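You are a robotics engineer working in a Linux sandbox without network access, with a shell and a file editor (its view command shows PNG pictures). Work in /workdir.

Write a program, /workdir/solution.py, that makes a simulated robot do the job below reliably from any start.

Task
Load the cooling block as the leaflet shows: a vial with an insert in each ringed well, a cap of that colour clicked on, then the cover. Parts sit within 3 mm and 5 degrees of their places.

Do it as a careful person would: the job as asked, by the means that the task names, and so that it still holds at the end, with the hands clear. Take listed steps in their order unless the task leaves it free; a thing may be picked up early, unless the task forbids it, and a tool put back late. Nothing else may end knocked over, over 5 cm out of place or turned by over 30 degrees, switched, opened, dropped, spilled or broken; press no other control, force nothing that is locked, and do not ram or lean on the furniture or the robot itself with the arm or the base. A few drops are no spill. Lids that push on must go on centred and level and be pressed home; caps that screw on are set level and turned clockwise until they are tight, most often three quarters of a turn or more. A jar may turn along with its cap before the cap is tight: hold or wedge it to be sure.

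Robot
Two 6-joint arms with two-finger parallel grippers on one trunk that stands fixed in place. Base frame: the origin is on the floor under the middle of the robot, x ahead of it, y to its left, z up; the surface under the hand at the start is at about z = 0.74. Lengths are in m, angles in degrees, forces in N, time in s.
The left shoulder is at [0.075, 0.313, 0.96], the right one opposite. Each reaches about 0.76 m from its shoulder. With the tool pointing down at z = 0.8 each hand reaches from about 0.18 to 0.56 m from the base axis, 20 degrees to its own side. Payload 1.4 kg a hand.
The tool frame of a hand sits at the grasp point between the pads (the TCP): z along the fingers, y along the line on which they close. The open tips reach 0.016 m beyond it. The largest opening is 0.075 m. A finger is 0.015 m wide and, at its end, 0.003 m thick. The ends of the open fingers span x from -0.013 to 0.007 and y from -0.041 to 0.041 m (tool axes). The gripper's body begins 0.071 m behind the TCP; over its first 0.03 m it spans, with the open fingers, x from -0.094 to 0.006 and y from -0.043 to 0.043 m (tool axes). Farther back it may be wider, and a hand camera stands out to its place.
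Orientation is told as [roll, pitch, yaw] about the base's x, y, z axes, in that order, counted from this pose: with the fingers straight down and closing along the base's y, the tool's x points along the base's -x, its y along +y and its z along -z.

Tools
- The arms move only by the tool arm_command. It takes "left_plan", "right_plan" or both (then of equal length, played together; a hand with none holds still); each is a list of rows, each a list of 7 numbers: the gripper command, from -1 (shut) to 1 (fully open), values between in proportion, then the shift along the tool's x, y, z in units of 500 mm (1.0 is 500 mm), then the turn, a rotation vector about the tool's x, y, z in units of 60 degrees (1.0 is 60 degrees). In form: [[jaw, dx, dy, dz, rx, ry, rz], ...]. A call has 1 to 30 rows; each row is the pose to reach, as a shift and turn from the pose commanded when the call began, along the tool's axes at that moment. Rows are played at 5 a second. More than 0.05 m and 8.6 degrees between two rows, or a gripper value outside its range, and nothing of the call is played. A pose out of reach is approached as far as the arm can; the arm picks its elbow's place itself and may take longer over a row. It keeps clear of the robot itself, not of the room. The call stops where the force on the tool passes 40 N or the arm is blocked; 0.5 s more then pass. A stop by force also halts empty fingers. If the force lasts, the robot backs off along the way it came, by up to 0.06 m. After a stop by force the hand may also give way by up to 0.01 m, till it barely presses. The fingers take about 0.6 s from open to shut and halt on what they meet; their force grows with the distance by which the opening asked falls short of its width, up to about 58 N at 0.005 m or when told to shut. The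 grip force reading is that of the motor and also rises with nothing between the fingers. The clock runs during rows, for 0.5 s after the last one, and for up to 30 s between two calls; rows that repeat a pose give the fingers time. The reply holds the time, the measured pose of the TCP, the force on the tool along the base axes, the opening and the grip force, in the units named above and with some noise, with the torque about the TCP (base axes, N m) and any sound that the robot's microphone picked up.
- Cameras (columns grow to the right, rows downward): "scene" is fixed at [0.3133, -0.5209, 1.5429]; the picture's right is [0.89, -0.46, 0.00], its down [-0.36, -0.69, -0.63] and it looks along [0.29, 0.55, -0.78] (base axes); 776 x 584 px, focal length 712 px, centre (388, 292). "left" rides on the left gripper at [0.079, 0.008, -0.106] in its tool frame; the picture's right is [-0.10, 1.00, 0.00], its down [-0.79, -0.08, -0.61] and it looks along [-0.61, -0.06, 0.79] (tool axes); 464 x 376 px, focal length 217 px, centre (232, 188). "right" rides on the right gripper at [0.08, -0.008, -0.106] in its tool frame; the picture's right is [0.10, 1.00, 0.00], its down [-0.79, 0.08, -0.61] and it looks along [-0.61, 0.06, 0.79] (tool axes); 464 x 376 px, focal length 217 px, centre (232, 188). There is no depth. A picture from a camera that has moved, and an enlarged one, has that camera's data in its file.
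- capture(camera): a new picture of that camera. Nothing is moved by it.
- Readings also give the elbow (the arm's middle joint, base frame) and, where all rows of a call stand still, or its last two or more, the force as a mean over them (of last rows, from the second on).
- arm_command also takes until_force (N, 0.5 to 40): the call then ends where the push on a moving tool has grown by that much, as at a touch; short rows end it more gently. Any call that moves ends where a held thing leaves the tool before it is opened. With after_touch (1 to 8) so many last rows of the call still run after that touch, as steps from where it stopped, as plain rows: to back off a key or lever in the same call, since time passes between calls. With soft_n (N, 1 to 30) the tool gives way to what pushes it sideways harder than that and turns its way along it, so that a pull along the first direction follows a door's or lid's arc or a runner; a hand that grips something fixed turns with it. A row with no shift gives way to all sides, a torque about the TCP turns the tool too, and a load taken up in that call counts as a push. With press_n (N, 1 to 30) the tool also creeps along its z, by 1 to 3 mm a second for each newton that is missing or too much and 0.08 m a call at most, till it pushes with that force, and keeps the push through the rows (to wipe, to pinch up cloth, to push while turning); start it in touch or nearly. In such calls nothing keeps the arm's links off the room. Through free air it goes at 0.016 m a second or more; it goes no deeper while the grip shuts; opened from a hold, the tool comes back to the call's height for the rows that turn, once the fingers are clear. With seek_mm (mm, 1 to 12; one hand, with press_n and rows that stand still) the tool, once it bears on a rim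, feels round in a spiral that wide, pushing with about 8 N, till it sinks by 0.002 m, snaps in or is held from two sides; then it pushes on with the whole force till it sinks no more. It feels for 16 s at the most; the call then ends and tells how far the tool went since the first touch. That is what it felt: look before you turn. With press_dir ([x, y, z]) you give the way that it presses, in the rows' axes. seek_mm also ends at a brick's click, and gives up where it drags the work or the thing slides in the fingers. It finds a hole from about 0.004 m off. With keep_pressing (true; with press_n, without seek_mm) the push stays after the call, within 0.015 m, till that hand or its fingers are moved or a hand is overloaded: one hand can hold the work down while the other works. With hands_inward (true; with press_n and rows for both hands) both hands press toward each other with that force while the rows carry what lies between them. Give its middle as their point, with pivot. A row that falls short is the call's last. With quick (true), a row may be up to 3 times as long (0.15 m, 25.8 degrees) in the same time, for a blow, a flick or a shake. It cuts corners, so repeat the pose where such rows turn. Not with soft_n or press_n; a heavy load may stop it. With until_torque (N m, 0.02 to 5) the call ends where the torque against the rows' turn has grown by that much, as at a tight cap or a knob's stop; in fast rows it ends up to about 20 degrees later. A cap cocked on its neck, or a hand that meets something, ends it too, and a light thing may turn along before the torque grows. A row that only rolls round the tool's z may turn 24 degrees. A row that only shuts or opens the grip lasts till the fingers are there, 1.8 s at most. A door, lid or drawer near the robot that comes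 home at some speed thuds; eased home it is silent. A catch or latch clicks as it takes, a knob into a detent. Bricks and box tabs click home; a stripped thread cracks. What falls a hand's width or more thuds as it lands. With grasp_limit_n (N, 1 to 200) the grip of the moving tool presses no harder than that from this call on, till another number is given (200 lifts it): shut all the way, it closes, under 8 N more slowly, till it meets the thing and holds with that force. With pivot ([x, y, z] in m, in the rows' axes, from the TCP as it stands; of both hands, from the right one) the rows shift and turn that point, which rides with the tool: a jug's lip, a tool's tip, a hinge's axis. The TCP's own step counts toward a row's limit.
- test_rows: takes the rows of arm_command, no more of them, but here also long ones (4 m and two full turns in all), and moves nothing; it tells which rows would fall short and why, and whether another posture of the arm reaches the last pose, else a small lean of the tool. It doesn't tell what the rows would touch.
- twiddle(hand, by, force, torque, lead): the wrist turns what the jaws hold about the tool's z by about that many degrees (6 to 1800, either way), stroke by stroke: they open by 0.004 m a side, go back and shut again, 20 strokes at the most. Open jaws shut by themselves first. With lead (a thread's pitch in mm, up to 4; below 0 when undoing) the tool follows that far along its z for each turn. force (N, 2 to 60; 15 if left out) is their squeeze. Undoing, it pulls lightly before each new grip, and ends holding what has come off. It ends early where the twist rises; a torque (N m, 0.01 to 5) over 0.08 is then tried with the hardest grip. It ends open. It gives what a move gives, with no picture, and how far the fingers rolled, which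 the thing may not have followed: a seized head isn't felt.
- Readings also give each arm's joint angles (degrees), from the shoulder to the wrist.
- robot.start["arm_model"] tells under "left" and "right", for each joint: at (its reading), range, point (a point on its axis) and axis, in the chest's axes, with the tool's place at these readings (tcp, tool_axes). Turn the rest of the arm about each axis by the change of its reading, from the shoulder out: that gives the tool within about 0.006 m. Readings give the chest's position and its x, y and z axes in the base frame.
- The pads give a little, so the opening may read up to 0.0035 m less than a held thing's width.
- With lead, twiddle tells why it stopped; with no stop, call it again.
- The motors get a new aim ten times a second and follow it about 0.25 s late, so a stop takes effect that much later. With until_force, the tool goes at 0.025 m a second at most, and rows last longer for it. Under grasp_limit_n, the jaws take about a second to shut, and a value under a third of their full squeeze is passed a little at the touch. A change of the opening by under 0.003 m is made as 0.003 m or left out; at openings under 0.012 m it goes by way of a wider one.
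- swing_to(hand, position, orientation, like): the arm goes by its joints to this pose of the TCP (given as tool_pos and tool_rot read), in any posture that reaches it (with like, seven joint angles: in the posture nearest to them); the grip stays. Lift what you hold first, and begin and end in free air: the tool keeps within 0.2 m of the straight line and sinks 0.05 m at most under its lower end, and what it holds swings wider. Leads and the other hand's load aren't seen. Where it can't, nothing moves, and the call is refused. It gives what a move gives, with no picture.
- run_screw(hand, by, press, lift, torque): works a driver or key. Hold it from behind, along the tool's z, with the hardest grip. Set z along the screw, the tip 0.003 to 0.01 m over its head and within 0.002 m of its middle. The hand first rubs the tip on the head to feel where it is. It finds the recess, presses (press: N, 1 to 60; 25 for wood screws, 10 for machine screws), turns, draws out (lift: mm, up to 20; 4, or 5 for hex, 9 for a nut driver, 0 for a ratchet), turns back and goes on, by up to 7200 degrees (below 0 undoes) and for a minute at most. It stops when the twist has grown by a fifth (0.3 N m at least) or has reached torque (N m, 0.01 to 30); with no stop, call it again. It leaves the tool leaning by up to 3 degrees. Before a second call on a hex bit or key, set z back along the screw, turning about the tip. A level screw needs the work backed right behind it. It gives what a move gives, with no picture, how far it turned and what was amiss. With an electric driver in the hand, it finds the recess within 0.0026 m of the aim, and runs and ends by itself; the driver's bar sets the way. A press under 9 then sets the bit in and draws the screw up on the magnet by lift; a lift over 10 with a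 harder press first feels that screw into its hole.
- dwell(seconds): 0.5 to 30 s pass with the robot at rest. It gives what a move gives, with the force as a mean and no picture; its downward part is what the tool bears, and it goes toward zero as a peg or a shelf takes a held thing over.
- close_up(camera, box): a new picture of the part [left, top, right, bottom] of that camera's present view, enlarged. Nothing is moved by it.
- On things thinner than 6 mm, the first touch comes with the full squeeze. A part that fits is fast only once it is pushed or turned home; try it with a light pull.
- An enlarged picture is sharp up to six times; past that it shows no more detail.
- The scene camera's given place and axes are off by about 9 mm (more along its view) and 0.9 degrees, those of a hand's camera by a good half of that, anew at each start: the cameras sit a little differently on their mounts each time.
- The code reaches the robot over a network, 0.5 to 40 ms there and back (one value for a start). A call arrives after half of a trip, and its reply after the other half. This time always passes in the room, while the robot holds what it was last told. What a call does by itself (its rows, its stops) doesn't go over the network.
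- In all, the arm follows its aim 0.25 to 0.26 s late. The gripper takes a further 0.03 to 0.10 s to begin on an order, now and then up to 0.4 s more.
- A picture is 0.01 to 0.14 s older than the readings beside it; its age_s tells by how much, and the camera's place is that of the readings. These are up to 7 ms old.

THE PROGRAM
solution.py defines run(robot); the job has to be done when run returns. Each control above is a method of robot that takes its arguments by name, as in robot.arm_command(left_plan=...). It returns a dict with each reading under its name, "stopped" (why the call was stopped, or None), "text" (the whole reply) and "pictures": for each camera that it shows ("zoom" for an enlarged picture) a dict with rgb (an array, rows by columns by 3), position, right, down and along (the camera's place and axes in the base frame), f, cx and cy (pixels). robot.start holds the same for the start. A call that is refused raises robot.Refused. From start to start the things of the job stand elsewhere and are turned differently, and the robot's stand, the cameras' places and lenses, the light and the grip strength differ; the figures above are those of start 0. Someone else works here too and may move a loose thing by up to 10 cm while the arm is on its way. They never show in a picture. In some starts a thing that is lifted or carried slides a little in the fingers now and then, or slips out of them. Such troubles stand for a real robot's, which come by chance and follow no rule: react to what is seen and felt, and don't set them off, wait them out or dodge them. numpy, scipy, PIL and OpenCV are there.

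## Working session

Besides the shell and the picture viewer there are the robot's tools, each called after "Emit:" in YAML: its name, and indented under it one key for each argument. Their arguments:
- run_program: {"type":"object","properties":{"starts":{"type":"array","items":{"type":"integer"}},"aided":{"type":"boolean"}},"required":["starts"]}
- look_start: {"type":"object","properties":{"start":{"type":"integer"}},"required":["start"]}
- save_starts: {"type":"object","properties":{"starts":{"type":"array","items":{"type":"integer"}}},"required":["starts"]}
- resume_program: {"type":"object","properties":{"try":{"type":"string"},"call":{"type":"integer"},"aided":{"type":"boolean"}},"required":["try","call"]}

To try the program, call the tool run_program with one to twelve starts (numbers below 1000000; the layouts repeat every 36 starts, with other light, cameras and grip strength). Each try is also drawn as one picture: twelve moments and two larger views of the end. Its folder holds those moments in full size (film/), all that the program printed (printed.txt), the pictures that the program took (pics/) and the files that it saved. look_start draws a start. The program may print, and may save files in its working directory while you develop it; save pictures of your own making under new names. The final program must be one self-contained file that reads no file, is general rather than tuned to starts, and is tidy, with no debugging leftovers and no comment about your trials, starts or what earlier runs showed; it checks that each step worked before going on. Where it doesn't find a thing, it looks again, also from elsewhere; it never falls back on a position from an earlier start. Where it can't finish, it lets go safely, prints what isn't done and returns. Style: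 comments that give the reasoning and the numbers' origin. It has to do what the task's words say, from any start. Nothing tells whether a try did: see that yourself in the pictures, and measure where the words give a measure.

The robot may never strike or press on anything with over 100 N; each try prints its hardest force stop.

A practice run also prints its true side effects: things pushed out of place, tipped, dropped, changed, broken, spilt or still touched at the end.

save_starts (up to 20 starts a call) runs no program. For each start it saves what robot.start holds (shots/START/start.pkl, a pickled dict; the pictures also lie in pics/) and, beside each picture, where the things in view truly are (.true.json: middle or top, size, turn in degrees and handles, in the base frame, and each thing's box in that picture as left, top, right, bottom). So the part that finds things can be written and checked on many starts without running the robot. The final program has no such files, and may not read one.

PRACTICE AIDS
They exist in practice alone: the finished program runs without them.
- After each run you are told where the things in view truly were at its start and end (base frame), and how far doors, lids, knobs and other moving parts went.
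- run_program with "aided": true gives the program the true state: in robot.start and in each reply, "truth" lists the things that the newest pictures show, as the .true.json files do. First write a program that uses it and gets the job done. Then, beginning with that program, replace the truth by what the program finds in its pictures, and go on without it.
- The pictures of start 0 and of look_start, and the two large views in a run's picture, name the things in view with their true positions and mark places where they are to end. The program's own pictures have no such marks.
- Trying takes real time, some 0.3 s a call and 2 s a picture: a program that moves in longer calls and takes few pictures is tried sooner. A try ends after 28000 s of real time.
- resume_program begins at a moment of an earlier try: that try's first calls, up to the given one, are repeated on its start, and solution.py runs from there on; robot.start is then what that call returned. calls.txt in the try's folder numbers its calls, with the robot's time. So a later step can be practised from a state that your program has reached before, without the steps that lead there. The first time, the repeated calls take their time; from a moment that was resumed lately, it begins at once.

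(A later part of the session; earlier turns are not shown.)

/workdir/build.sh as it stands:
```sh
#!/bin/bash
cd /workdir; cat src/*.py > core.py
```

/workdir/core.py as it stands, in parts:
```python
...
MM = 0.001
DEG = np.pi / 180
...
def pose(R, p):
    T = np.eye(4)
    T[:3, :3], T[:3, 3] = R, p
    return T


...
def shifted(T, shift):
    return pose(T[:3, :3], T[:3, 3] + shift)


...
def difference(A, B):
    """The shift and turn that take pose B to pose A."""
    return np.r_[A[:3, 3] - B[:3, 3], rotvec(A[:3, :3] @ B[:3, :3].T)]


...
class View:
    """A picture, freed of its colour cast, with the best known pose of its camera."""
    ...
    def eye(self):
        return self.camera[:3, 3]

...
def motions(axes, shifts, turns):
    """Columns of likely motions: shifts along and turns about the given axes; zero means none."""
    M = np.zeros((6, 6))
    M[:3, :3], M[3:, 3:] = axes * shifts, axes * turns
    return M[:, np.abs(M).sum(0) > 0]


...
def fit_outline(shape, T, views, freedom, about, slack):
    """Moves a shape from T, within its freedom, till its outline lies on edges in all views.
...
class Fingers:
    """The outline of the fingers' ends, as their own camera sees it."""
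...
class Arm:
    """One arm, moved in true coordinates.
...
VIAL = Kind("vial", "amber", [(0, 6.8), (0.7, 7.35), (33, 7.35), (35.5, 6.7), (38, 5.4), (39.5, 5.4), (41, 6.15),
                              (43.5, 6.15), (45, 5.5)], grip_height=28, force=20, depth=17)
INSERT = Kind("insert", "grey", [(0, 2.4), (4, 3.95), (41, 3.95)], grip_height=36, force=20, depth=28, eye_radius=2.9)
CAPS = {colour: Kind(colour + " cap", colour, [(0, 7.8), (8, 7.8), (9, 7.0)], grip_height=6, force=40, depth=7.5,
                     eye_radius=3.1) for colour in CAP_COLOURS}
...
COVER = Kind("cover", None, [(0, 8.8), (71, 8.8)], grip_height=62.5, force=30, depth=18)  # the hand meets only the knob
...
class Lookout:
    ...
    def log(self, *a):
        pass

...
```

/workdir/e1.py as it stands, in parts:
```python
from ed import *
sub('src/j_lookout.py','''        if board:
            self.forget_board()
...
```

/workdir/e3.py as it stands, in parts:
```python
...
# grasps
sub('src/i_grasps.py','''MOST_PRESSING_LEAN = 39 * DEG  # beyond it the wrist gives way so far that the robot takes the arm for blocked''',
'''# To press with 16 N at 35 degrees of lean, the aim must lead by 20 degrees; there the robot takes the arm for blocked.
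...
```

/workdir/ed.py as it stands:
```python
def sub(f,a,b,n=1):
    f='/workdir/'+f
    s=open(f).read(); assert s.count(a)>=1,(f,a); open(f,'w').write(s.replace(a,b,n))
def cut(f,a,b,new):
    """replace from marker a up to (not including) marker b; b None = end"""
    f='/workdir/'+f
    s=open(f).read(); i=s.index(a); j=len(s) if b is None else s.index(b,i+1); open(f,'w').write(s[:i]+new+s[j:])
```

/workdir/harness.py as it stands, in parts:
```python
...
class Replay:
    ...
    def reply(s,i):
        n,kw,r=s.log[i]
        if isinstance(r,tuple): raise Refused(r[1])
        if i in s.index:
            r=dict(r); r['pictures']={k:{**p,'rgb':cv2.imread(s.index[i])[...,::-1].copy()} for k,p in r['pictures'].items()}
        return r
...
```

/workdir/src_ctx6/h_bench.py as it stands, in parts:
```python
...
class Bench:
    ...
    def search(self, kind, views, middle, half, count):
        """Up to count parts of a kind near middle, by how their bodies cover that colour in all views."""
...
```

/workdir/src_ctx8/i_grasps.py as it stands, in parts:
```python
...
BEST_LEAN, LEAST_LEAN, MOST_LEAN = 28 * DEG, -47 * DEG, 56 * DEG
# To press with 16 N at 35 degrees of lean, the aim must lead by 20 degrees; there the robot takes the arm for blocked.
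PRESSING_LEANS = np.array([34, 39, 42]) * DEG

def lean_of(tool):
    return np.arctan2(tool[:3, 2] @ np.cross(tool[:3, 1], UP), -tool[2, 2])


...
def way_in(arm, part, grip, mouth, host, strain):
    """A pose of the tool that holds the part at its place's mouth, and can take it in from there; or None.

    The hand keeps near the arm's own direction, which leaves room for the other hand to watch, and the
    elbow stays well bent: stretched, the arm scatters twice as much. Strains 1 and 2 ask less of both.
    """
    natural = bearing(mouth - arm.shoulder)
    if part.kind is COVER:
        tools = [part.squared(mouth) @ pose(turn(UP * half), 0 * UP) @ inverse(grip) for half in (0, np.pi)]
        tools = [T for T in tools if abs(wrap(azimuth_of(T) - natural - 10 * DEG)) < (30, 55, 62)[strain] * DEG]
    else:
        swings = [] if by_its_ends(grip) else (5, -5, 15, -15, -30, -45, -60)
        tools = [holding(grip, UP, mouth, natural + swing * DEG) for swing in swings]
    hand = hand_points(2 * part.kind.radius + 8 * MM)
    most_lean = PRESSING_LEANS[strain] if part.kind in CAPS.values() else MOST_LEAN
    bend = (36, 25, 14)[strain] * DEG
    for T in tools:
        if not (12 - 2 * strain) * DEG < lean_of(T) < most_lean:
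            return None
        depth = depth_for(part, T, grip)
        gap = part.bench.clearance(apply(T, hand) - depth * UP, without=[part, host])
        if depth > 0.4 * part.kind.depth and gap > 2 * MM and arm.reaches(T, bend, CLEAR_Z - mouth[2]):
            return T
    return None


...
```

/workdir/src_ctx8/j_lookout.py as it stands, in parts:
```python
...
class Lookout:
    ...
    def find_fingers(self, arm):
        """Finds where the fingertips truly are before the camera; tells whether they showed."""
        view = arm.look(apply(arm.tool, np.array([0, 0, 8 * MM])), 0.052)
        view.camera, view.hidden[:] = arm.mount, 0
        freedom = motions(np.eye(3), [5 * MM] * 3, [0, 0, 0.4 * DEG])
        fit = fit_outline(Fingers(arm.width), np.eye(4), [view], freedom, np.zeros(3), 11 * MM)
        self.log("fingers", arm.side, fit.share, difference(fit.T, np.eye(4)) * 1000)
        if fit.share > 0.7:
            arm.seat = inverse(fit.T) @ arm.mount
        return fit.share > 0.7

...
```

```bash
cd /workdir && python - <<'EOF'
import cv2,numpy as np,glob
fs=['runs/040_start1011/fits/'+f for f in ('0013_001.jpg','0017_002.jpg','0053_006.jpg')]+sorted(glob.glob('runs/040_start1027/fits/*'))[:1]
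ims=[cv2.imread(f) for f in fs]
cv2.imwrite('v/m.png',np.vstack([np.hstack(ims[:2]),np.hstack(ims[2:])]))
EOF
sed -n 40,100p src/d_outline.py; sed -n 1,45p src/b_view.py
```

```text
    return dict(view=view, points=points, uv=uv, normals=normals, steps=steps, reach=reach,
                contrast=contrast, merit=merit)


def fit_outline(shape, T, views, freedom, about, slack):
    """Moves a shape from T, within its freedom, till its outline lies on edges in all views.

    A trial of many poses finds the right edges among others; least squares then refine it.
    Gives the Fit.
    """
    def placed(z):
        return nudged(T, freedom @ z, about)

    def shift_per_unit(t, z):
        own = apply(inverse(placed(z)), t["points"])
        moved = [t["view"].project(apply(placed(z + 1e-3 * e), own)) for e in np.eye(len(z))]
        return ((np.array(moved) - t["uv"]) * t["normals"]).sum(2).T / 1e-3

    z = np.zeros(freedom.shape[1])
    random = np.random.default_rng(0)
    for spread in (1.3, 0.35):
        trials = np.r_[[0 * z], spread * random.normal(size=(2500, len(z)))]
        score = -0.5 * ((z + trials) ** 2).sum(1)
        for t in filter(None, (trace(shape, placed(z), view, slack * spread) for view in views)):
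            merit = ndimage.gaussian_filter1d(t["merit"], max(t["reach"] / 10, 1), axis=1, mode="constant")
            merit[:, [0, -1]] = 0
            k = np.clip(np.round(2 * (shift_per_unit(t, z) @ trials.T - t["steps"][0])), 0, len(t["steps"]) - 1)
            score += np.take_along_axis(merit, k.astype(int), 1).sum(0)
        z = z + trials[score.argmax()]
    for narrow in (max(slack / 6, 0.7 * MM), 0.5 * MM, 0.35 * MM):
        rows, offsets, groups = [np.zeros((0, len(z)))], [np.zeros(0)], []
        for view in views:
            t = trace(shape, placed(z), view, narrow)
            good = np.zeros(0, bool)
            if t:
                near = np.exp(-0.5 * (t["steps"] / t["reach"]) ** 2)
                offset, k, _ = best_peak(t["steps"], t["contrast"], near * t["merit"] / (t["contrast"] + 1e-9))
                good = t["merit"][np.arange(len(k)), k] > 0.15
                rows.append(shift_per_unit(t, z)[good])
                offsets.append(offset[good])
            groups.append(good)
        J, r, last = np.concatenate(rows), np.concatenate(offsets), z
        z = robust_fit(lambda z: J @ (z - last) - r, z, np.ones(len(z)), 0.8, rounds=8)
    agree = np.split(np.abs(J @ (z - last) - r) < 1.3, np.cumsum([g.sum() for g in groups])[:-1])
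    return Fit(placed(z), [a.sum() for a in agree], [len(g) for g in groups])


def along_line(a, b, spacing):
    count = max(int(norm(b - a) / spacing), 1)
    return a + (np.arange(count)[:, None] + 0.5) / count * (b - a)


def straight_edges(T, edges, spacing):
    """Points, tangents and outward directions of edges given as (from, to, outward)."""
    lines = [along_line(a, b, spacing) for a, b, _ in edges]
    tangents = np.concatenate([np.tile(unit(b - a), (len(p), 1)) for (a, b, _), p in zip(edges, lines)])
    outward = np.concatenate([np.tile(unit(out), (len(p), 1)) for (_, _, out), p in zip(edges, lines)])
    return apply(T, np.concatenate(lines)), tangents @ T[:3, :3].T, outward @ T[:3, :3].T

# ---------------------------------------------------------------- pictures

# Lens blur mixes light, not display values: edges lie true only after the gamma is undone.
LINEAR = ((np.arange(256) / 255) ** 2.2).astype(np.float32)


def display(light):
    return 255 * np.maximum(light, 0) ** (1 / 2.2)


def camera_pose(picture):
    axes = np.c_[picture["right"], picture["down"], picture["along"]]
    return pose(nearest_rotation(axes), picture["position"])


def sample(image, uv):
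    """The image at these pixel places (any shape); zero outside it."""
    at = uv.reshape(len(uv), -1, 2).astype(np.float32)
    values = cv2.remap(image, at, None, cv2.INTER_LINEAR)
    return values.reshape(uv.shape[:-1] + image.shape[2:])


class View:
    """A picture, freed of its colour cast, with the best known pose of its camera."""

    def __init__(self, picture, camera, cast=1.0):
        self.rgb = np.ascontiguousarray(np.clip(np.round(picture["rgb"] / cast), 0, 255), dtype=np.uint8)
        self.light = cv2.GaussianBlur(LINEAR[self.rgb], (0, 0), 0.7)
        self.f = picture["f"]
        self.centre = np.array([picture["cx"], picture["cy"]]) - 0.5
        self.size = np.array(self.rgb.shape[1::-1])
        self.camera = camera
        self.hidden = np.zeros(self.rgb.shape[:2], np.uint8)  # where something nearer is in the way
        self.by_block = None  # the camera's pose as the block shows it, if that has been found

    @property
    def eye(self):
        return self.camera[:3, 3]

    def project(self, points, camera=None):
        camera = self.camera if camera is None else camera
        p = (points - camera[:3, 3]) @ camera[:3, :3]
        return p[..., :2] / np.maximum(p[..., 2:], 1e-3) * self.f + self.centre
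```

View /workdir/v/m.png

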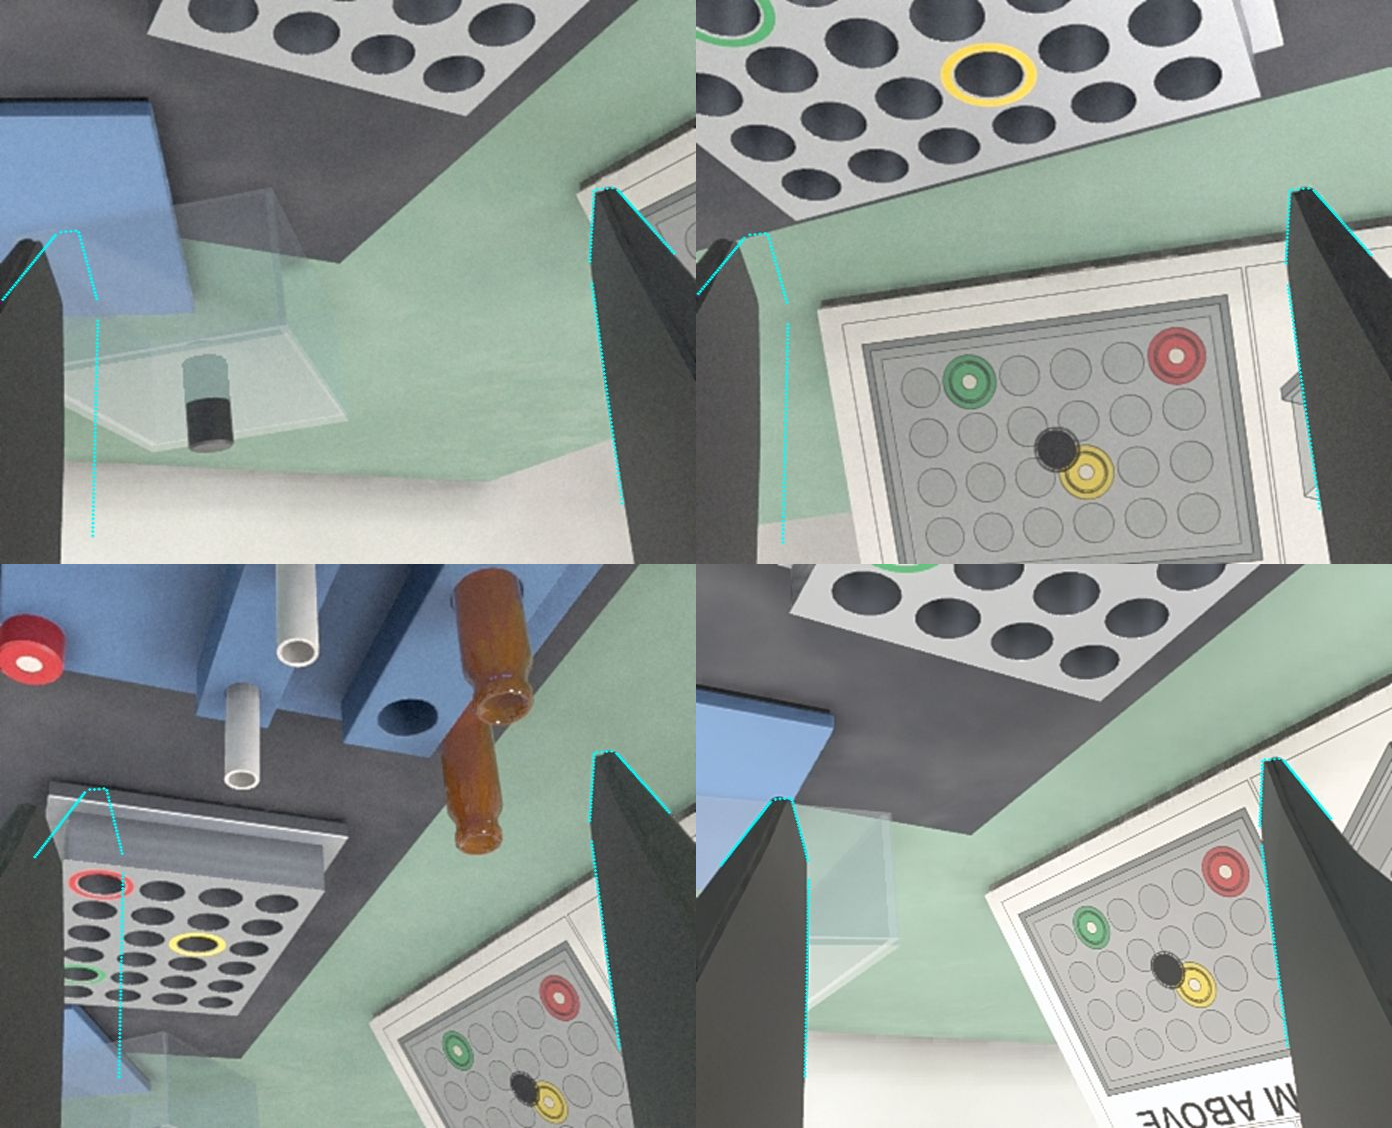

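```bash
cd /workdir && cat > t55.py <<'EOF'
import glob,re,numpy as np,core,harness
from core import *
np.set_printoptions(precision=2,suppress=True,linewidth=200)
rows={'left':[],'right':[]}; seen=set()
for f in sorted(glob.glob('runs/0[234]*/log.txt')):
    s=f.split('start')[1]
    for l in open(f):
        m=re.match(r'\[(\d+)\] fingers (\w+) ([\d.]+) \[(.*)\]',l)
        if m and float(m[3])>.7 and (s,m[2]) not in seen: seen.add((s,m[2])); rows[m[2]].append([float(x) for x in m[4].split()])
for k,v in rows.items(): v=np.array(v); print(k,len(v),v.mean(0),v.std(0),v.min(0),v.max(0))
r=harness.Replay('runs/040_start1011'); arm=Arm(r,'left'); print(arm.mount[:3,3],arm.f,arm.width)
for n in (13,17,25,53):
    pic=r.reply(n-1)['pictures']['zoom']; v=View(pic,arm.mount)
    fr=motions(np.eye(3),[5*MM]*3,[0,0,.4*DEG]); out=[]
    for d in (-12,-6,0,6,12):
        T=shifted(np.eye(4),d*MM*arm.mount[:3,2])
        fit=fit_outline(Fingers(arm.width),T,[v],fr,np.zeros(3),11*MM); print(n,d,round(fit.share,2),fit.visible,difference(fit.T,np.eye(4))*1000)
EOF
python t55.py
```

```text
left 94 [-0.75 -0.43  0.06  0.    0.   -1.61] [4.28 3.   5.27 0.   0.   7.13] [-12.    -8.5  -13.59   0.     0.   -18.82] [13.01  7.26 11.44  0.    0.   15.6 ]
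right 94 [0.02 0.12 0.6  0.   0.   2.56] [4.83 3.11 5.51 0.   0.   7.76] [-10.05  -8.21 -12.44   0.     0.   -15.8 ] [10.32  7.18 14.16  0.    0.   23.88]
[ 0.08  0.01 -0.11] 217.2 0.075
13 -12 0.92 [195] [  9.36  -3.3  -12.84   0.     0.    -5.88]
13 -6 0.92 [195] [  9.36  -3.3  -12.83   0.     0.    -5.88]
13 0 0.52 [218] [ 5.23 -1.25 -4.71  0.    0.    7.06]
13 6 0.5 [222] [ 2.79 -0.08  0.04  0.    0.   12.77]
13 12 0.5 [222] [ 1.8   0.4   1.97  0.    0.   15.51]
17 -12 0.92 [195] [  9.37  -3.29 -12.83   0.     0.    -5.5 ]
17 -6 0.92 [195] [  9.37  -3.29 -12.83   0.     0.    -5.48]
17 0 0.57 [215] [ 6.   -1.67 -6.38  0.    0.    3.11]
17 6 0.49 [222] [-1.44  2.04  8.48  0.    0.   26.  ]
17 12 0.5 [222] [-3.57  3.08 12.67  0.    0.   31.1 ]
25 -12 0.95 [195] [  9.35  -3.3  -12.84   0.     0.    -5.72]
25 -6 0.95 [195] [  9.35  -3.3  -12.84   0.     0.    -5.7 ]
25 0 0.57 [214] [ 6.04 -1.74 -6.59  0.    0.    1.68]
25 6 0.54 [222] [-0.2   1.33  5.76  0.    0.   18.61]
25 12 0.58 [222] [-1.21  1.81  7.68  0.    0.   21.07]
53 -12 0.92 [195] [  9.34  -3.29 -12.81   0.     0.    -5.21]
53 -6 0.91 [195] [  9.33  -3.28 -12.81   0.     0.    -5.22]
53 0 0.58 [222] [ 1.35  0.56  2.66  0.    0.   14.24]
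53 6 0.57 [222] [-2.71  2.41 10.27  0.    0.   19.08]
53 12 0.59 [222] [-2.92  2.5  10.62  0.    0.   19.21]
```

```bash
cd /workdir && python - <<'EOF'
from ed import *
f='src/j_lookout.py'
sub(f,'''0, 0, 8 * MM])), 0.052)''','''0, 0, 8 * MM])), 0.056)''')
sub(f,'''        fit = fit_outline(Fingers(arm.width), np.eye(4), [view], freedom, np.zeros(3), 11 * MM)
''','''        # The camera's place is least sure along its view; from a wrong distance only one finger would be fitted.
        starts = [pose(np.eye(3), d * MM * arm.mount[:3, 2]) for d in (0, -8, 8, -16, 16)]
        fit = max((fit_outline(Fingers(arm.width), T, [view], freedom, np.zeros(3), 11 * MM) for T in starts),
                  key=lambda fit: fit.evidence)
''')
EOF
./build.sh; sed -n '/step 2/,/step 3/p' runs/040_start1009/log.txt | grep -v "\] board" | sed 's/  */ /g' | cut -c1-150 | awk 'NR<=75'
```

```text
[139] #### step 2 the vial in the red well 97
[139] == pick vial az -98.3 lean 28.0 0.0247 [ 1. 0. 13.] gap 7.2 cost 1.3
[143] look vial False 0.788 [146] [ 4.37 -0.79 -0.35 -0. -0. -25.35]
[143] reversed -54
[145] look vial True 0.927 [123] [ -3.03 -0.87 0.5 -0. 0. -13.52]
[147] at grasp [-0.29 -0.89 0.15 -2.77 -3.08 -2.85]
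[148] grip 13.8
[149] set down [340.69 114.12 757.8 ] az -118.5 lean 31.8 [-0.48 -0.88 0. ]
[155] down [-0.49 -0.02 1.3 1.61 -0.58 -0.94]
[169] survey [0.34 0.11 0.74] False [('vial', 0, [0.34, 0.115, 0.746]), ('insert', 1, [0.492, 0.154, 0.769]), ('insert', 1, [0.494, 0.244, 0.769]), ('
[169] == pick vial az 63.5 lean -35.0 0.0247 [-4. 0. 14.] gap 7.3 cost 7.9
[172] look vial False 0.72 [164] [ -3.29 -1.91 -0.59 0. -0. -55.67]
[172] reversed 80
[172] == pick vial az -119.4 lean -35.0 0.0247 [-4. 0. 14.] gap 7.6 cost 7.7
[176] look vial False 0.957 [162] [ 2.91 3.23 2.2 0. -0. -0.53]
[176] reversed -84
[178] look vial False 0 [162] [0. 0. 0. 0. 0. 0.]
[178] TROUBLE the vial in the red well it isn't where it was
[191] placed [0.02 0.02] [ 99 132] [-0.19 -1.64 -0. 0.49 0.22 0. ]
[191] empty shows 171.5
[202] survey [0.34 0.12 0.74] False [('vial', -0, [0.312, 0.172, 0.746]), ('insert', 1, [0.492, 0.154, 0.769]), ('insert', 1, [0.494, 0.244, 0.769]), 
[202] == pick vial az -116.8 lean -35.0 0.0247 [-4. 0. 14.] gap 9.8 cost 7.7
[205] look vial False 0.97 [164] [ 0.46 -0.08 1.33 0. 0. -0.34]
[205] reversed -74
[207] look vial False 0.988 [164] [-0.16 -0.01 0.64 0. -0. 3.64]
[211] at grasp [ 0.52 1.69 -0.26 8.28 3.28 2.1 ]
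[212] grip 14.0
[220] way in: az -27.5 lean 55.5
[224] held [0.95 0.88] [73 88] [ 0.15 0.25 -3.02 0.78 13.92 -1.17]
[224] reversed -55
[224] error [-5.22 2.2 61.76] turn [ 0.22 1.26 -0. ]
[227] held [0.93 0.72] [ 80 117] [-0.02 -0.12 -0.09 -1.47 -9.87 2.19]
[227] error [-0.69 -0.21 4.81] turn [-0.33 -0.77 0. ]
[230] held [0.83 0.65] [ 87 116] [ 1.09 0.02 -0.93 0.32 47.63 -0.57]
[230] error [ 0.55 0.32 -0.88] turn [ 0.69 1.67 -0. ]
[234] held [0.71 0.76] [ 87 119] [ 0.36 0.02 -0.32 -0.55 18.17 0.88]
[234] error [ 0.79 -0.69 -1.09] turn [ 0.1 0.33 -0. ]
[238] held [0.72 0.68] [ 87 114] [ 1.25 0.08 -1.49 -2.06 48.22 3.54]
[238] error [ 0.62 0.45 -1.42] turn [1.09 1.76 0. ]
[241] no registration left
[242] held [0.78 0.52] [ 88 113] [-0.67 0.06 -0.34 -3.37 -8.36 6.42]
[242] error [ 4.08 -1.21 -0.36] turn [-0.22 -1.33 0. ]
[245] held [0.95 0.79] [ 82 112] [-0.22 -0.05 -0.02 1.84 -0.43 -3.42]
[245] error [ 2.02 -0.21 4.63] turn [-0.23 -0.42 -0. ]
[248] held [0.81 0.78] [ 94 115] [ 1.19 0.03 -1.86 0.46 76.54 -1.42]
[248] error [ 0.89 0.55 -0.32] turn [ 1.38 3.35 -0. ]
[251] no registration left
[252] held [0.81 0.7 ] [ 90 114] [-0.29 -0.01 -0.7 -0.96 13.86 2.08]
[252] error [ 1.08 -0.8 -0.35] turn [ 0.06 0.31 -0. ]
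[255] no registration left
[256] held [0.78 0.53] [ 95 116] [ 0.6 -0.1 -0.81 2.3 33.89 -5.92]
[256] error [ 1.42 -0.13 -1.07] turn [ 0.06 1.21 -0. ]
[259] no registration left
[260] held [0.8 0.77] [ 94 117] [-0.68 0.06 -0.29 -2.67 2.81 6.92]
[260] error [ 1.99 -0.55 -0.43] turn [-0.11 -0.61 0. ]
[263] no registration left
[264] held [0.77 0.77] [ 94 117] [-0.07 -0.02 -1.05 -0.53 32.4 1.11]
[264] error [ 1.07 -0.31 -0.28] turn [0.52 1.06 0. ]
[267] no registration left
[268] held [0.76 0.51] [ 94 119] [ 1.06 -0.13 0.23 5.65 14.37 -16.8 ]
[268] error [ 0.99 -0.2 0.08] turn [-0.89 0.93 -0. ]
[271] no registration left
[272] held [0.65 0.77] [ 89 115] [ -1.14 0.02 -0.58 -1.53 -10.28 4.4 ]
[272] error [ 1.45 -0.48 3.69] turn [-0.32 -1.01 0. ]
[274] no registration left
[275] held [0.63 0.87] [ 91 115] [ 0.22 -0.09 0.27 2.68 2.8 -7.93]
[275] error [ 1.87 -0.53 1.96] turn [-0.61 -0.07 -0. ]
[277] no registration left
[278] held [0.62 0.83] [ 89 115] [-0.27 0.05 -0.53 -1.76 -0.99 5.17]
[278] error [ 1.54 -0.54 2.9 ] turn [-0.18 -0.63 0. ]
[280] no registration left
[281] held [0.52 0.84] [ 94 116] [ 0.7 -0.07 0.63 2.07 4.21 -6.14]
[281] error [ 2.49 -1.18 1.88] turn [-0.54 0.03 -0. ]
[283] no registration left
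[284] held [0.6 0.82] [ 88 114] [ 0.27 -0.04 -0.25 2.34 2.45 -7. ]
```

```bash
cd /workdir && cat > t56.py <<'EOF'
import glob,re,sys,collections,numpy as np
rows=[]
for f in sorted(glob.glob('runs/0[234]*/log.txt')):
    if int(f[5:8])<int(sys.argv[1]): continue
    kind=None; cur=None
    for l in open(f):
        m=re.match(r'\[(\d+)\] (.*)',l)
        if not m: continue
        t=m[2]
        if t.startswith('== pick'): kind=t.split()[2]; kind='cap' if kind in('red','green','yellow') else kind; pick=re.search(r'lean ([-\d.]+)',t)[1]
        if t.startswith('way in'): cur=[f[5:-8],m[1],kind,float(t.split()[-1]),0,0,pick]
        if cur and t.startswith('error'): cur[4]+=1
        if cur and t.startswith('no registration left'): cur[5]+=1
        if cur and (t=='in' or t.startswith('TROUBLE')):
            if 'FAKE' not in t: rows.append(cur+[t[:80]])
            cur=None
for k in ('vial','insert','cap','cover'):
    for lo,hi in ((0,22),(22,33),(33,40),(40,48),(48,60)):
        r=[x for x in rows if x[2]==k and lo<x[3]<=hi]
        if r: print(k,lo,hi,len(r),'looks mean %.1f max %d'%(np.mean([x[4] for x in r]),max(x[4] for x in r)),'fail',sum(x[-1]!='in' for x in r))
for x in rows:
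    if x[-1]!='in' or x[4]>9 or (x[2]=='vial' and x[3]>44): print(x)
EOF
python t56.py 26
```

```text
vial 22 33 78 looks mean 4.2 max 11 fail 2
vial 33 40 13 looks mean 5.3 max 14 fail 2
vial 40 48 1 looks mean 3.0 max 3 fail 1
vial 48 60 16 looks mean 7.7 max 30 fail 4
insert 22 33 79 looks mean 3.3 max 8 fail 5
insert 33 40 18 looks mean 3.2 max 8 fail 4
insert 48 60 4 looks mean 3.0 max 3 fail 0
cap 0 22 12 looks mean 4.4 max 9 fail 0
cap 22 33 83 looks mean 4.0 max 12 fail 13
cap 33 40 2 looks mean 3.0 max 3 fail 0
cover 0 22 5 looks mean 3.2 max 4 fail 0
cover 22 33 20 looks mean 4.3 max 9 fail 0
cover 33 40 2 looks mean 5.5 max 6 fail 0
cover 40 48 1 looks mean 9.0 max 9 fail 1
['026_start163', '271', 'cap', 32.1, 5, 0, '32.0', 'TROUBLE the yellow cap the left arm was stopped: stopped in row 4 (left hand): t']
['026_start180', '201', 'insert', 35.0, 3, 0, '36.0', "TROUBLE the insert in the green well as it is held it can't be put in"]
['026_start191', '248', 'cap', 32.5, 3, 0, '32.0', "TROUBLE the green cap it isn't where it was"]
['026_start193', '270', 'cap', 32.1, 3, 0, '32.0', 'TROUBLE the green cap the left arm was stopped: stopped in row 4 (left hand): th']
['026_start209', '316', 'cover', 46.3, 9, 3, '48.0', "TROUBLE the cover the block isn't where it was"]
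['029_start194', '315', 'insert', 26.6, 3, 0, '28.0', 'TROUBLE the insert in the red well no insert was found']
['029_start196', '80', 'vial', 36.3, 9, 0, '36.0', "TROUBLE the vial in the green well it isn't where it was"]
['029_start196', '337', 'cap', 32.3, 0, 1, '32.0', "TROUBLE the green cap the block isn't where it was"]
['029_start196', '384', 'cap', 28.4, 3, 0, '28.0', "TROUBLE the cover it isn't where it was"]
['029_start197', '75', 'vial', 28.0, 0, 1, '28.0', "TROUBLE the vial in the yellow well the block isn't where it was"]
['029_start197', '278', 'cap', 28.7, 4, 0, '28.0', "TROUBLE the green cap it isn't where it was"]
['029_start198', '233', 'insert', 35.3, 4, 0, '36.0', 'TROUBLE the insert in the red well there is no way to take it']
['029_start200', '162', 'vial', 28.8, 0, 0, '28.0', 'TROUBLE the vial in the red well it has left the hand']
['029_start200', '228', 'vial', 55.1, 30, 23, '-35.0', "TROUBLE the vial in the red well it doesn't go in"]
['029_start200', '371', 'vial', 54.6, 5, 2, '-35.0', "TROUBLE the vial in the red well it doesn't show in the hand as it should"]
['029_start200', '463', 'insert', 35.6, 0, 0, '36.0', "TROUBLE the insert in the yellow well it doesn't show in the hand as it should"]
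['029_start200', '533', 'insert', 35.2, 3, 0, '36.0', 'TROUBLE the insert in the red well the left arm was stopped: row 16 (row 16: the']
['032_start223', '295', 'cap', 32.1, 6, 0, '32.0', 'TROUBLE the green cap the left arm was stopped: stopped in row 4 (left hand): th']
['032_start232', '271', 'cap', 32.9, 6, 0, '32.0', 'TROUBLE the yellow cap the left arm was stopped: stopped in row 4 (left hand): t']
['032_start234', '252', 'cap', 32.8, 3, 0, '32.0', 'TROUBLE the yellow cap the left arm was stopped: stopped in row 4 (left hand): t']
['032_start234', '289', 'cap', 32.8, 6, 0, '32.0', 'TROUBLE the green cap the left arm was stopped: stopped in row 4 (left hand): th']
['032_start236', '304', 'cap', 32.8, 3, 0, '32.0', 'TROUBLE the yellow cap the left arm was stopped: stopped in row 4 (left hand): t']
['032_start236', '337', 'cap', 32.3, 3, 0, '32.0', 'TROUBLE the green cap the left arm was stopped: stopped in row 4 (left hand): th']
['032_start238', '263', 'cap', 27.9, 3, 0, '28.0', "TROUBLE the green cap it isn't where it was"]
['033_start242', '207', 'insert', 26.6, 0, 0, '28.0', "TROUBLE the insert in the red well it doesn't show in the hand as it should"]
['033_start243', '195', 'insert', 27.3, 0, 0, '28.0', "TROUBLE the insert in the yellow well it doesn't show in the hand as it should"]
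['033_start249', '161', 'vial', 36.5, 14, 0, '36.0', "TROUBLE the vial in the green well it doesn't show in the hand as it should"]
['033_start249', '376', 'vial', 45.4, 3, 0, '-35.0', 'TROUBLE the vial in the red well there is no way to take it']
['033_start249', '561', 'insert', 27.0, 0, 0, '28.0', "TROUBLE the insert in the green well it doesn't show in the hand as it should"]
['033_start249', '607', 'insert', 26.9, 8, 0, '28.0', "TROUBLE the insert in the red well the jaws didn't close on it"]
['034_start253', '173', 'vial', 55.0, 4, 3, '-35.0', "TROUBLE the vial in the red well it doesn't show in the hand as it should"]
['034_start256', '187', 'vial', 55.0, 3, 0, '-35.0', 'in']
['034_start262', '192', 'vial', 54.4, 11, 1, '-35.0', 'in']
['034_start271', '183', 'vial', 55.0, 5, 1, '-35.0', 'in']
['034_start284', '176', 'vial', 55.0, 3, 0, '-35.0', 'in']
['035_start288', '228', 'vial', 55.0, 4, 0, '-35.0', 'in']
['035_start299', '111', 'vial', 30.0, 11, 0, '32.0', 'in']
['035_start299', '363', 'vial', 54.9, 6, 0, '-35.0', 'in']
['037_start300', '208', 'vial', 55.0, 4, 0, '-35.0', 'in']
['038_start304', '222', 'vial', 55.2, 4, 0, '-35.0', 'in']
['038_start305', '354', 'cap', 28.7, 12, 0, '28.0', 'in']
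['038_start307', '180', 'vial', 54.8, 5, 0, '-35.0', 'in']
['038_start307', '257', 'vial', 55.1, 3, 0, '-35.0', 'in']
['040_start1009', '220', 'vial', 55.5, 30, 23, '-35.0', "TROUBLE the vial in the red well it doesn't go in"]
['040_start1027', '198', 'vial', 54.8, 3, 0, '-35.0', 'in']
['040_start1040', '177', 'vial', 54.9, 3, 0, '-35.0', 'in']
```

```bash
cd /workdir && cat > t57.py <<'EOF'
import glob,re,sys
for f in sorted(glob.glob('runs/0[234]*/log.txt')):
    if int(f[5:8])<int(sys.argv[1]): continue
    kind=None; cur=None
    for l in open(f):
        m=re.match(r'\[(\d+)\] (.*)',l)
        if not m: continue
        t=re.sub(r'\s+',' ',m[2]).replace('[ ','[').replace(' ]',']')
        if t.startswith('== pick'): kind=t[8:t.index(' az')]; pick=re.search(r'lean ([-\d.]+)',t)[1]
        if t.startswith('set down'):
            z=float(t[t.rindex('[')+1:-1].split()[2]); cur=[f[5:-8],m[1],kind,pick,re.search(r'lean ([-\d.]+)',t)[1],z] if z>.7 else None; pos=[float(x) for x in t[10:t.index(']')].split()]
        if cur and t.startswith('down'): cur.append(t[5:].split()[2])
        if cur and t.startswith('TROUBLE'): print(*cur,t[-50:]); cur=None
        if cur and t.startswith('survey'):
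            c=re.findall(r"\('%s', ([-\d.e]+), \[([-\d.]+), ([-\d.]+)"%kind,t)
            print(*cur,[(a,round(float(x)*1000-pos[0]),round(float(y)*1000-pos[1])) for a,x,y in c if float(x)<.42]); cur=None
EOF
python t57.py 26
```

```text
026_start179 222 yellow cap 35.0 -31.1 0.91 2.76 [('1', -5, 3)]
026_start180 228 insert 32.0 32.6 1.0 -0.65 [('1', 10, -7)]
026_start180 263 insert 32.0 32.4 1.0 0.82 [('1', 47, 34), ('1', 8, -9)]
029_start194 185 vial 35.0 -46.6 0.99 -0.01 [('1', 1, -4)]
029_start200 396 vial -35.0 50.4 0.99 6.72 [('1', 14, -14)]
029_start200 470 insert 36.0 35.4 1.0 -14.34 [('1', -142, -74)]
033_start242 214 insert 28.0 26.4 1.0 -11.53 []
033_start242 351 yellow cap 28.0 -38.0 0.91 0.98 [('1', -3, -1)]
033_start243 202 insert 28.0 27.2 1.0 -13.12 []
033_start244 457 green cap 28.0 -37.7 0.91 0.52 [('1', 0, -3)]
033_start247 169 vial 28.0 -36.5 1.0 -3.25 [('1', 1, -5)]
033_start249 209 vial 36.0 40.2 1.0 -12.9 [('0', -10, 0)]
033_start249 247 vial 35.0 -38.9 1.0 -3.02 [('0', -3, 41)]
033_start249 568 insert 28.0 26.8 1.0 -14.26 []
033_start250 206 vial 40.0 -46.8 1.0 3.5 [('1', -1, -5)]
034_start253 194 vial -35.0 51.2 0.99 8.05 [('1', 2, -15)]
034_start287 248 yellow cap 35.0 -30.9 0.91 -0.89 [('1', 0, -3)]
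035_start288 556 green cap 28.0 -37.4 0.91 1.96 t the shoulder); short by 0.008 m and 0.0 degrees)
035_start290 179 vial 20.0 -32.4 1.0 3.66 [('1', -1, 0)]
035_start291 425 yellow cap 28.0 -37.8 0.91 5.91 t the shoulder); short by 0.005 m and 0.0 degrees)
035_start291 458 yellow cap -20.0 46.1 0.91 -2.21 [('1', 11, -9)]
035_start294 166 vial 40.0 -43.4 0.99 t the shoulder); short by 0.004 m and 3.0 degrees)
035_start294 170 vial 40.0 -43.4 0.99 t the shoulder); short by 0.006 m and 6.0 degrees)
035_start294 175 vial 40.0 -43.4 0.99 t the shoulder); short by 0.008 m and 6.0 degrees)
035_start294 180 vial 40.0 -43.4 0.99 t the shoulder); short by 0.003 m and 3.0 degrees)
035_start296 211 vial 35.0 -44.5 0.99 1.33 [('1', 1, -4)]
035_start297 350 yellow cap 28.0 -37.8 0.91 6.26 [('1', -20, -10)]
035_start297 432 yellow cap 28.0 -37.8 0.91 1.46 [('1', -6, -3)]
035_start300 294 vial 35.0 -45.7 1.0 7.77 [('1', 3, -1)]
036_start294 169 vial 40.0 -43.2 0.99 2.06 [('1', 2, -6)]
038_start302 171 vial 40.0 -43.3 0.99 3.49 [('1', -5, 0)]
038_start302 445 yellow cap 28.0 -37.9 0.91 3.9 [('1', -6, -1)]
038_start303 170 vial 40.0 -43.0 0.99 3.61 [('1', -1, -3)]
038_start305 168 vial 40.0 -46.2 1.0 4.28 [('1', 8, -6)]
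038_start305 507 green cap 45.0 -20.5 0.91 -1.26 [('1', 3, 1)]
038_start306 456 yellow cap 45.0 -33.2 0.98 -0.88 [('1', -1, -7)]
038_start307 583 red cap 28.0 -38.1 0.91 1.22 [('1', -1, -2)]
040_start1009 356 vial 40.0 -43.1 0.99 0.57 [('1', -2, -2)]
040_start1013 136 vial 40.0 -44.6 0.99 0.84 [('1', -4, -6)]
040_start1043 261 yellow cap 35.0 -30.9 0.91 2.68 [('1', 2, -1)]
```

```bash
cd /workdir && python - <<'EOF'
from ed import *
f='src/i_grasps.py'
cut(f,'# To press with 16 N at 35','\n\ndef lean_of','''# The most lean with which a part is put in, for each strain. To press a cap on with 16 N at 35 degrees, the aim must
# lead by 20 degrees; there the robot takes the arm for blocked. A vial held at over 50 turns in the pads at each touch.
PUTTING_LEANS = {VIAL: (50, 50, 56), INSERT: (56, 56, 56), COVER: (56, 56, 56),
                 **{cap: (34, 39, 42) for cap in CAPS.values()}}
''')
sub(f,'''    most_lean = PRESSING_LEANS[strain] if part.kind in CAPS.values() else MOST_LEAN
''','')
sub(f,'''        if not (12 - 2 * strain) * DEG < lean_of(T) < most_lean:''','''        if not 12 - 2 * strain < lean_of(T) / DEG < PUTTING_LEANS[part.kind][strain]:''')
EOF
./build.sh; cat t17.py; python t17.py 1 4 5 10 19 32 35 2>&1 | cut -c1-260
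```

```text
import pickle,sys,time
from core import *
from listing import things
np.set_printoptions(precision=2,suppress=True,linewidth=200)
class R: pass
import os; SGN=int(os.environ.get('SGN',90))
def setup(s):
    r=R(); r.start=pickle.load(open(f'shots/{s}/start.pkl','rb')); job=Job(r); b=job.bench
    T=things(s); get=lambda n:[t for t in T if t['name']==n]
    if not get('vial board') or not get('vial cooling block'): return None
    k=get('vial cooling block')[0]; b.block=pose(turn(UP*k['yaw']*DEG),[*k['centre'][:2],BLOCK_TOP_Z]); b.rings=dict(red=0,yellow=14,green=4); b.wall_x=b.block[0,3]+.095
    k=get('vial board')[0]; b.board=Board(pose(turn(UP*k['yaw']*DEG),[*k['centre'][:2],BOARD_TOP_Z]))
    for t in T:
        n=t['name']; kind={'amber vial':VIAL,'vial insert':INSERT}.get(n) or (CAPS[n.split()[0]] if 'snap' in n else None)
        if kind:
            axis=UP if t['tilt']<20 else heading((t['yaw']+SGN)*DEG)
            c=np.array(t['centre']); c[2]=(0.748+kind.length/2) if t['tilt']<20 else TABLE_Z+kind.radius
            b.parts.append(Part(kind,axis_frame(axis,c-axis*kind.length/2),b))
        if n=='clear block cover': b.parts.append(Cover(pose(turn(UP*t['yaw']*DEG),np.array(t['centre'])-0.0355*UP),b))
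    return job
def simulate(job,name,kind,colour,out):
    arm=job.right if kind is COVER else job.left; b=job.bench
    def pick(arm,g):
        out.append(f"{kind.name[:3]}:sw{wrap(azimuth_of(g.tool)-bearing(g.part.middle-arm.shoulder))/DEG:.0f},l{lean_of(g.tool)/DEG:.0f},g{g.gap()*1000:.1f}"+("SK" if g.skew else "")+("END" if g.ends else ""))
        arm.ln=lean_of(g.tool); arm.held,arm.grip=g.part,g.grip; b.parts.remove(g.part); return True
    def set_down(arm):
        T=way_down(arm,arm.held,arm.grip,arm.ln,job.spots(arm)); p=arm.held; P=T@arm.grip; a=P[:3,2]
        out.append(f"->down(sw{wrap(azimuth_of(T)-bearing(T[:3,3]-arm.shoulder))/DEG:.0f},l{lean_of(T)/DEG:.0f},az{a[2]:.2f})")
        m=flat(apply(P,p.kind.length/2*UP))
        if kind is COVER: p.T=P
        elif a[2]>.7: p.T=pose(np.eye(3),m+TABLE_Z*UP)
        else: a=unit(flat(a)); p.T=axis_frame(a,m+(TABLE_Z+kind.radius)*UP-a*kind.length/2)
        b.parts.append(p); arm.held=None
    job.pick,job.set_down=pick,set_down; job.find=lambda k,l:job.loose(k)
    mouth,host=job.place_of(kind,colour)
    job.fetch(arm,kind,mouth,host)
    T=next(T for T in (way_in(arm,arm.held,arm.grip,mouth,host,x) for x in (0,1,2)) if T is not None)
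    out[-1]+=f">{wrap(azimuth_of(T)-bearing(mouth-arm.shoulder))/DEG:.0f},{lean_of(T)/DEG:.0f},b{arm.joints_for(T,0)[2]/DEG-14:.0f}"
    p=arm.held; arm.held=None; p.T=pose(np.eye(3),mouth-{VIAL:.018,INSERT:.0425}.get(kind,.0075)*UP); b.parts.append(p); job.loaded.setdefault(colour,[]).append(p)
if __name__=='__main__':
  for s in map(int,sys.argv[1:]) if len(sys.argv)>1 else range(36):
    job=setup(s)
    if not job: continue
    out=[]; t=time.time()
    for step in steps():
        try: simulate(job,*step,out)
        except Exception as e: out.append(f'FAIL {step[0]} {e!r}'); break
    print(s,round(time.time()-t),' '.join(out),flush=True)
1 8 via:sw0,l28,g17.6>5,28,b63 via:sw0,l28,g16.3>5,28,b66 via:sw-77,l40,g5.6 ->down(sw83,l-47,az1.00) via:sw0,l24,g70.3>5,24,b77 ins:sw0,l28,g27.6>5,28,b59 ins:sw0,l28,g26.7>5,28,b62 ins:sw0,l28,g25.7>5,28,b80 yel:sw0,l24,g4.3>5,24,b54 gre:sw0,l24,g4.3>5,24,b5
4 21 via:sw0,l28,g16.3>5,28,b49 via:sw0,l28,g16.2>5,28,b50 via:sw-71,l28,g7.8 ->down(sw-85,l28,az-0.00) via:sw95,l40,g6.5 ->down(sw83,l-43,az0.99) via:sw0,l28,g69.7>5,28,b73 ins:sw0,l28,g26.2>5,28,b45 ins:sw0,l28,g24.9>5,28,b47 ins:sw0,l28,g25.1>5,28,b70 yel:s
5 8 via:sw0,l28,g14.8>5,28,b63 via:sw0,l28,g14.4>5,28,b66 via:sw-82,l40,g6.5 ->down(sw83,l-47,az1.00) via:sw0,l24,g70.3>5,24,b77 ins:sw0,l28,g25.0>5,28,b59 ins:sw0,l28,g24.5>5,28,b62 ins:sw0,l28,g24.9>5,28,b80 yel:sw0,l24,g4.3>5,24,b54 gre:sw0,l24,g4.3>5,24,b5
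10 15 via:sw0,l36,g12.8>5,36,b46 via:sw0,l32,g24.8>5,32,b40 via:sw-59,l40,g3.7 ->down(sw84,l-43,az0.99) via:sw0,l28,g69.7>5,28,b56 ins:sw0,l36,g27.4>5,36,b43 ins:sw0,l36,g21.9>5,36,b46 ins:sw0,l28,g22.2>5,28,b53 yel:sw0,l32,g7.2>5,32,b33 gre:sw0,l32,g7.2>5,32,
19 28 via:sw0,l36,g12.7>5,36,b46 via:sw0,l32,g14.6>5,32,b40 via:sw-53,l28,g6.8SK ->down(sw-87,l28,az0.00) via:sw-85,l40,g6.5 ->down(sw83,l-47,az1.00) via:sw0,l28,g69.7>5,28,b56 ins:sw0,l36,g21.9>5,36,b42 ins:sw0,l36,g23.0>5,36,b46 ins:sw0,l28,g25.2>5,28,b53 ye
32 15 via:sw0,l28,g17.4>5,28,b63 via:sw0,l28,g16.3>5,28,b66 via:sw-57,l28,g6.8 ->down(sw-87,l28,az0.00) via:sw-85,l40,g6.5 ->down(sw83,l-47,az1.00) via:sw0,l24,g70.3>5,24,b77 ins:sw0,l28,g27.5>5,28,b59 ins:sw0,l28,g26.6>5,28,b62 ins:sw0,l28,g25.5>5,28,b80 yel:
35 6 via:sw0,l28,g15.8>5,28,b62 via:sw0,l28,g16.3>5,28,b66 via:sw0,l28,g15.2>5,28,b83 ins:sw0,l28,g26.9>5,28,b59 ins:sw0,l28,g25.3>5,28,b62 ins:sw0,l28,g25.2>5,28,b80 yel:sw100,l28,g3.9 ->down(sw83,l-38,az0.91) yel:sw0,l24,g4.3>5,24,b54 gre:sw0,l24,g4.3>5,24,b
```

```bash
cd /workdir && grep -n -v "close_up$\|dwell$\|arm_command$\|swing_to$" runs/039_start1013/calls.txt | head; cat > t58.py <<'EOF'
"""pictures of a self-contained run by call number: COLS RUN from to [step]"""
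import sys,glob,cv2,numpy as np
c,d,a,b=int(sys.argv[1]),sys.argv[2],int(sys.argv[3]),int(sys.argv[4]); st=int(sys.argv[5]) if len(sys.argv)>5 else 1
fs=sorted((int(f.split('/')[-1].split('_')[0])-1,f) for f in glob.glob(d+'/pics/*zoom.png')); fs=[(n,f) for n,f in fs if a<=n<=b][::st]
ims=[cv2.putText(cv2.resize(cv2.imread(f),None,fx=.65,fy=.65,interpolation=cv2.INTER_AREA),str(n),(4,20),0,.7,(255,0,255),2) for n,f in fs]
ims+=[0*ims[0]]*(-len(ims)%c); cv2.imwrite('v/m.png',np.vstack([np.hstack(ims[i:i+c]) for i in range(0,len(ims),c)])); print(len(fs))
EOF
grep -n "step" runs/040_start1013/log.txt; python t58.py 6 runs/039_start1013 335 410
```

```text
5:[57] #### step 0 the vial in the yellow well 25
27:[90] #### step 1 the vial in the green well 63
54:[125] #### step 2 the vial in the red well 90
96:[200] #### step 3 the insert in the yellow well 150
118:[225] #### step 4 the insert in the green well 168
140:[251] #### step 5 the insert in the red well 185
162:[277] #### step 6 the yellow cap 202
190:[310] #### step 7 the green cap 230
215:[341] #### step 8 the red cap 255
244:[377] #### step 9 the cover 282
26
```

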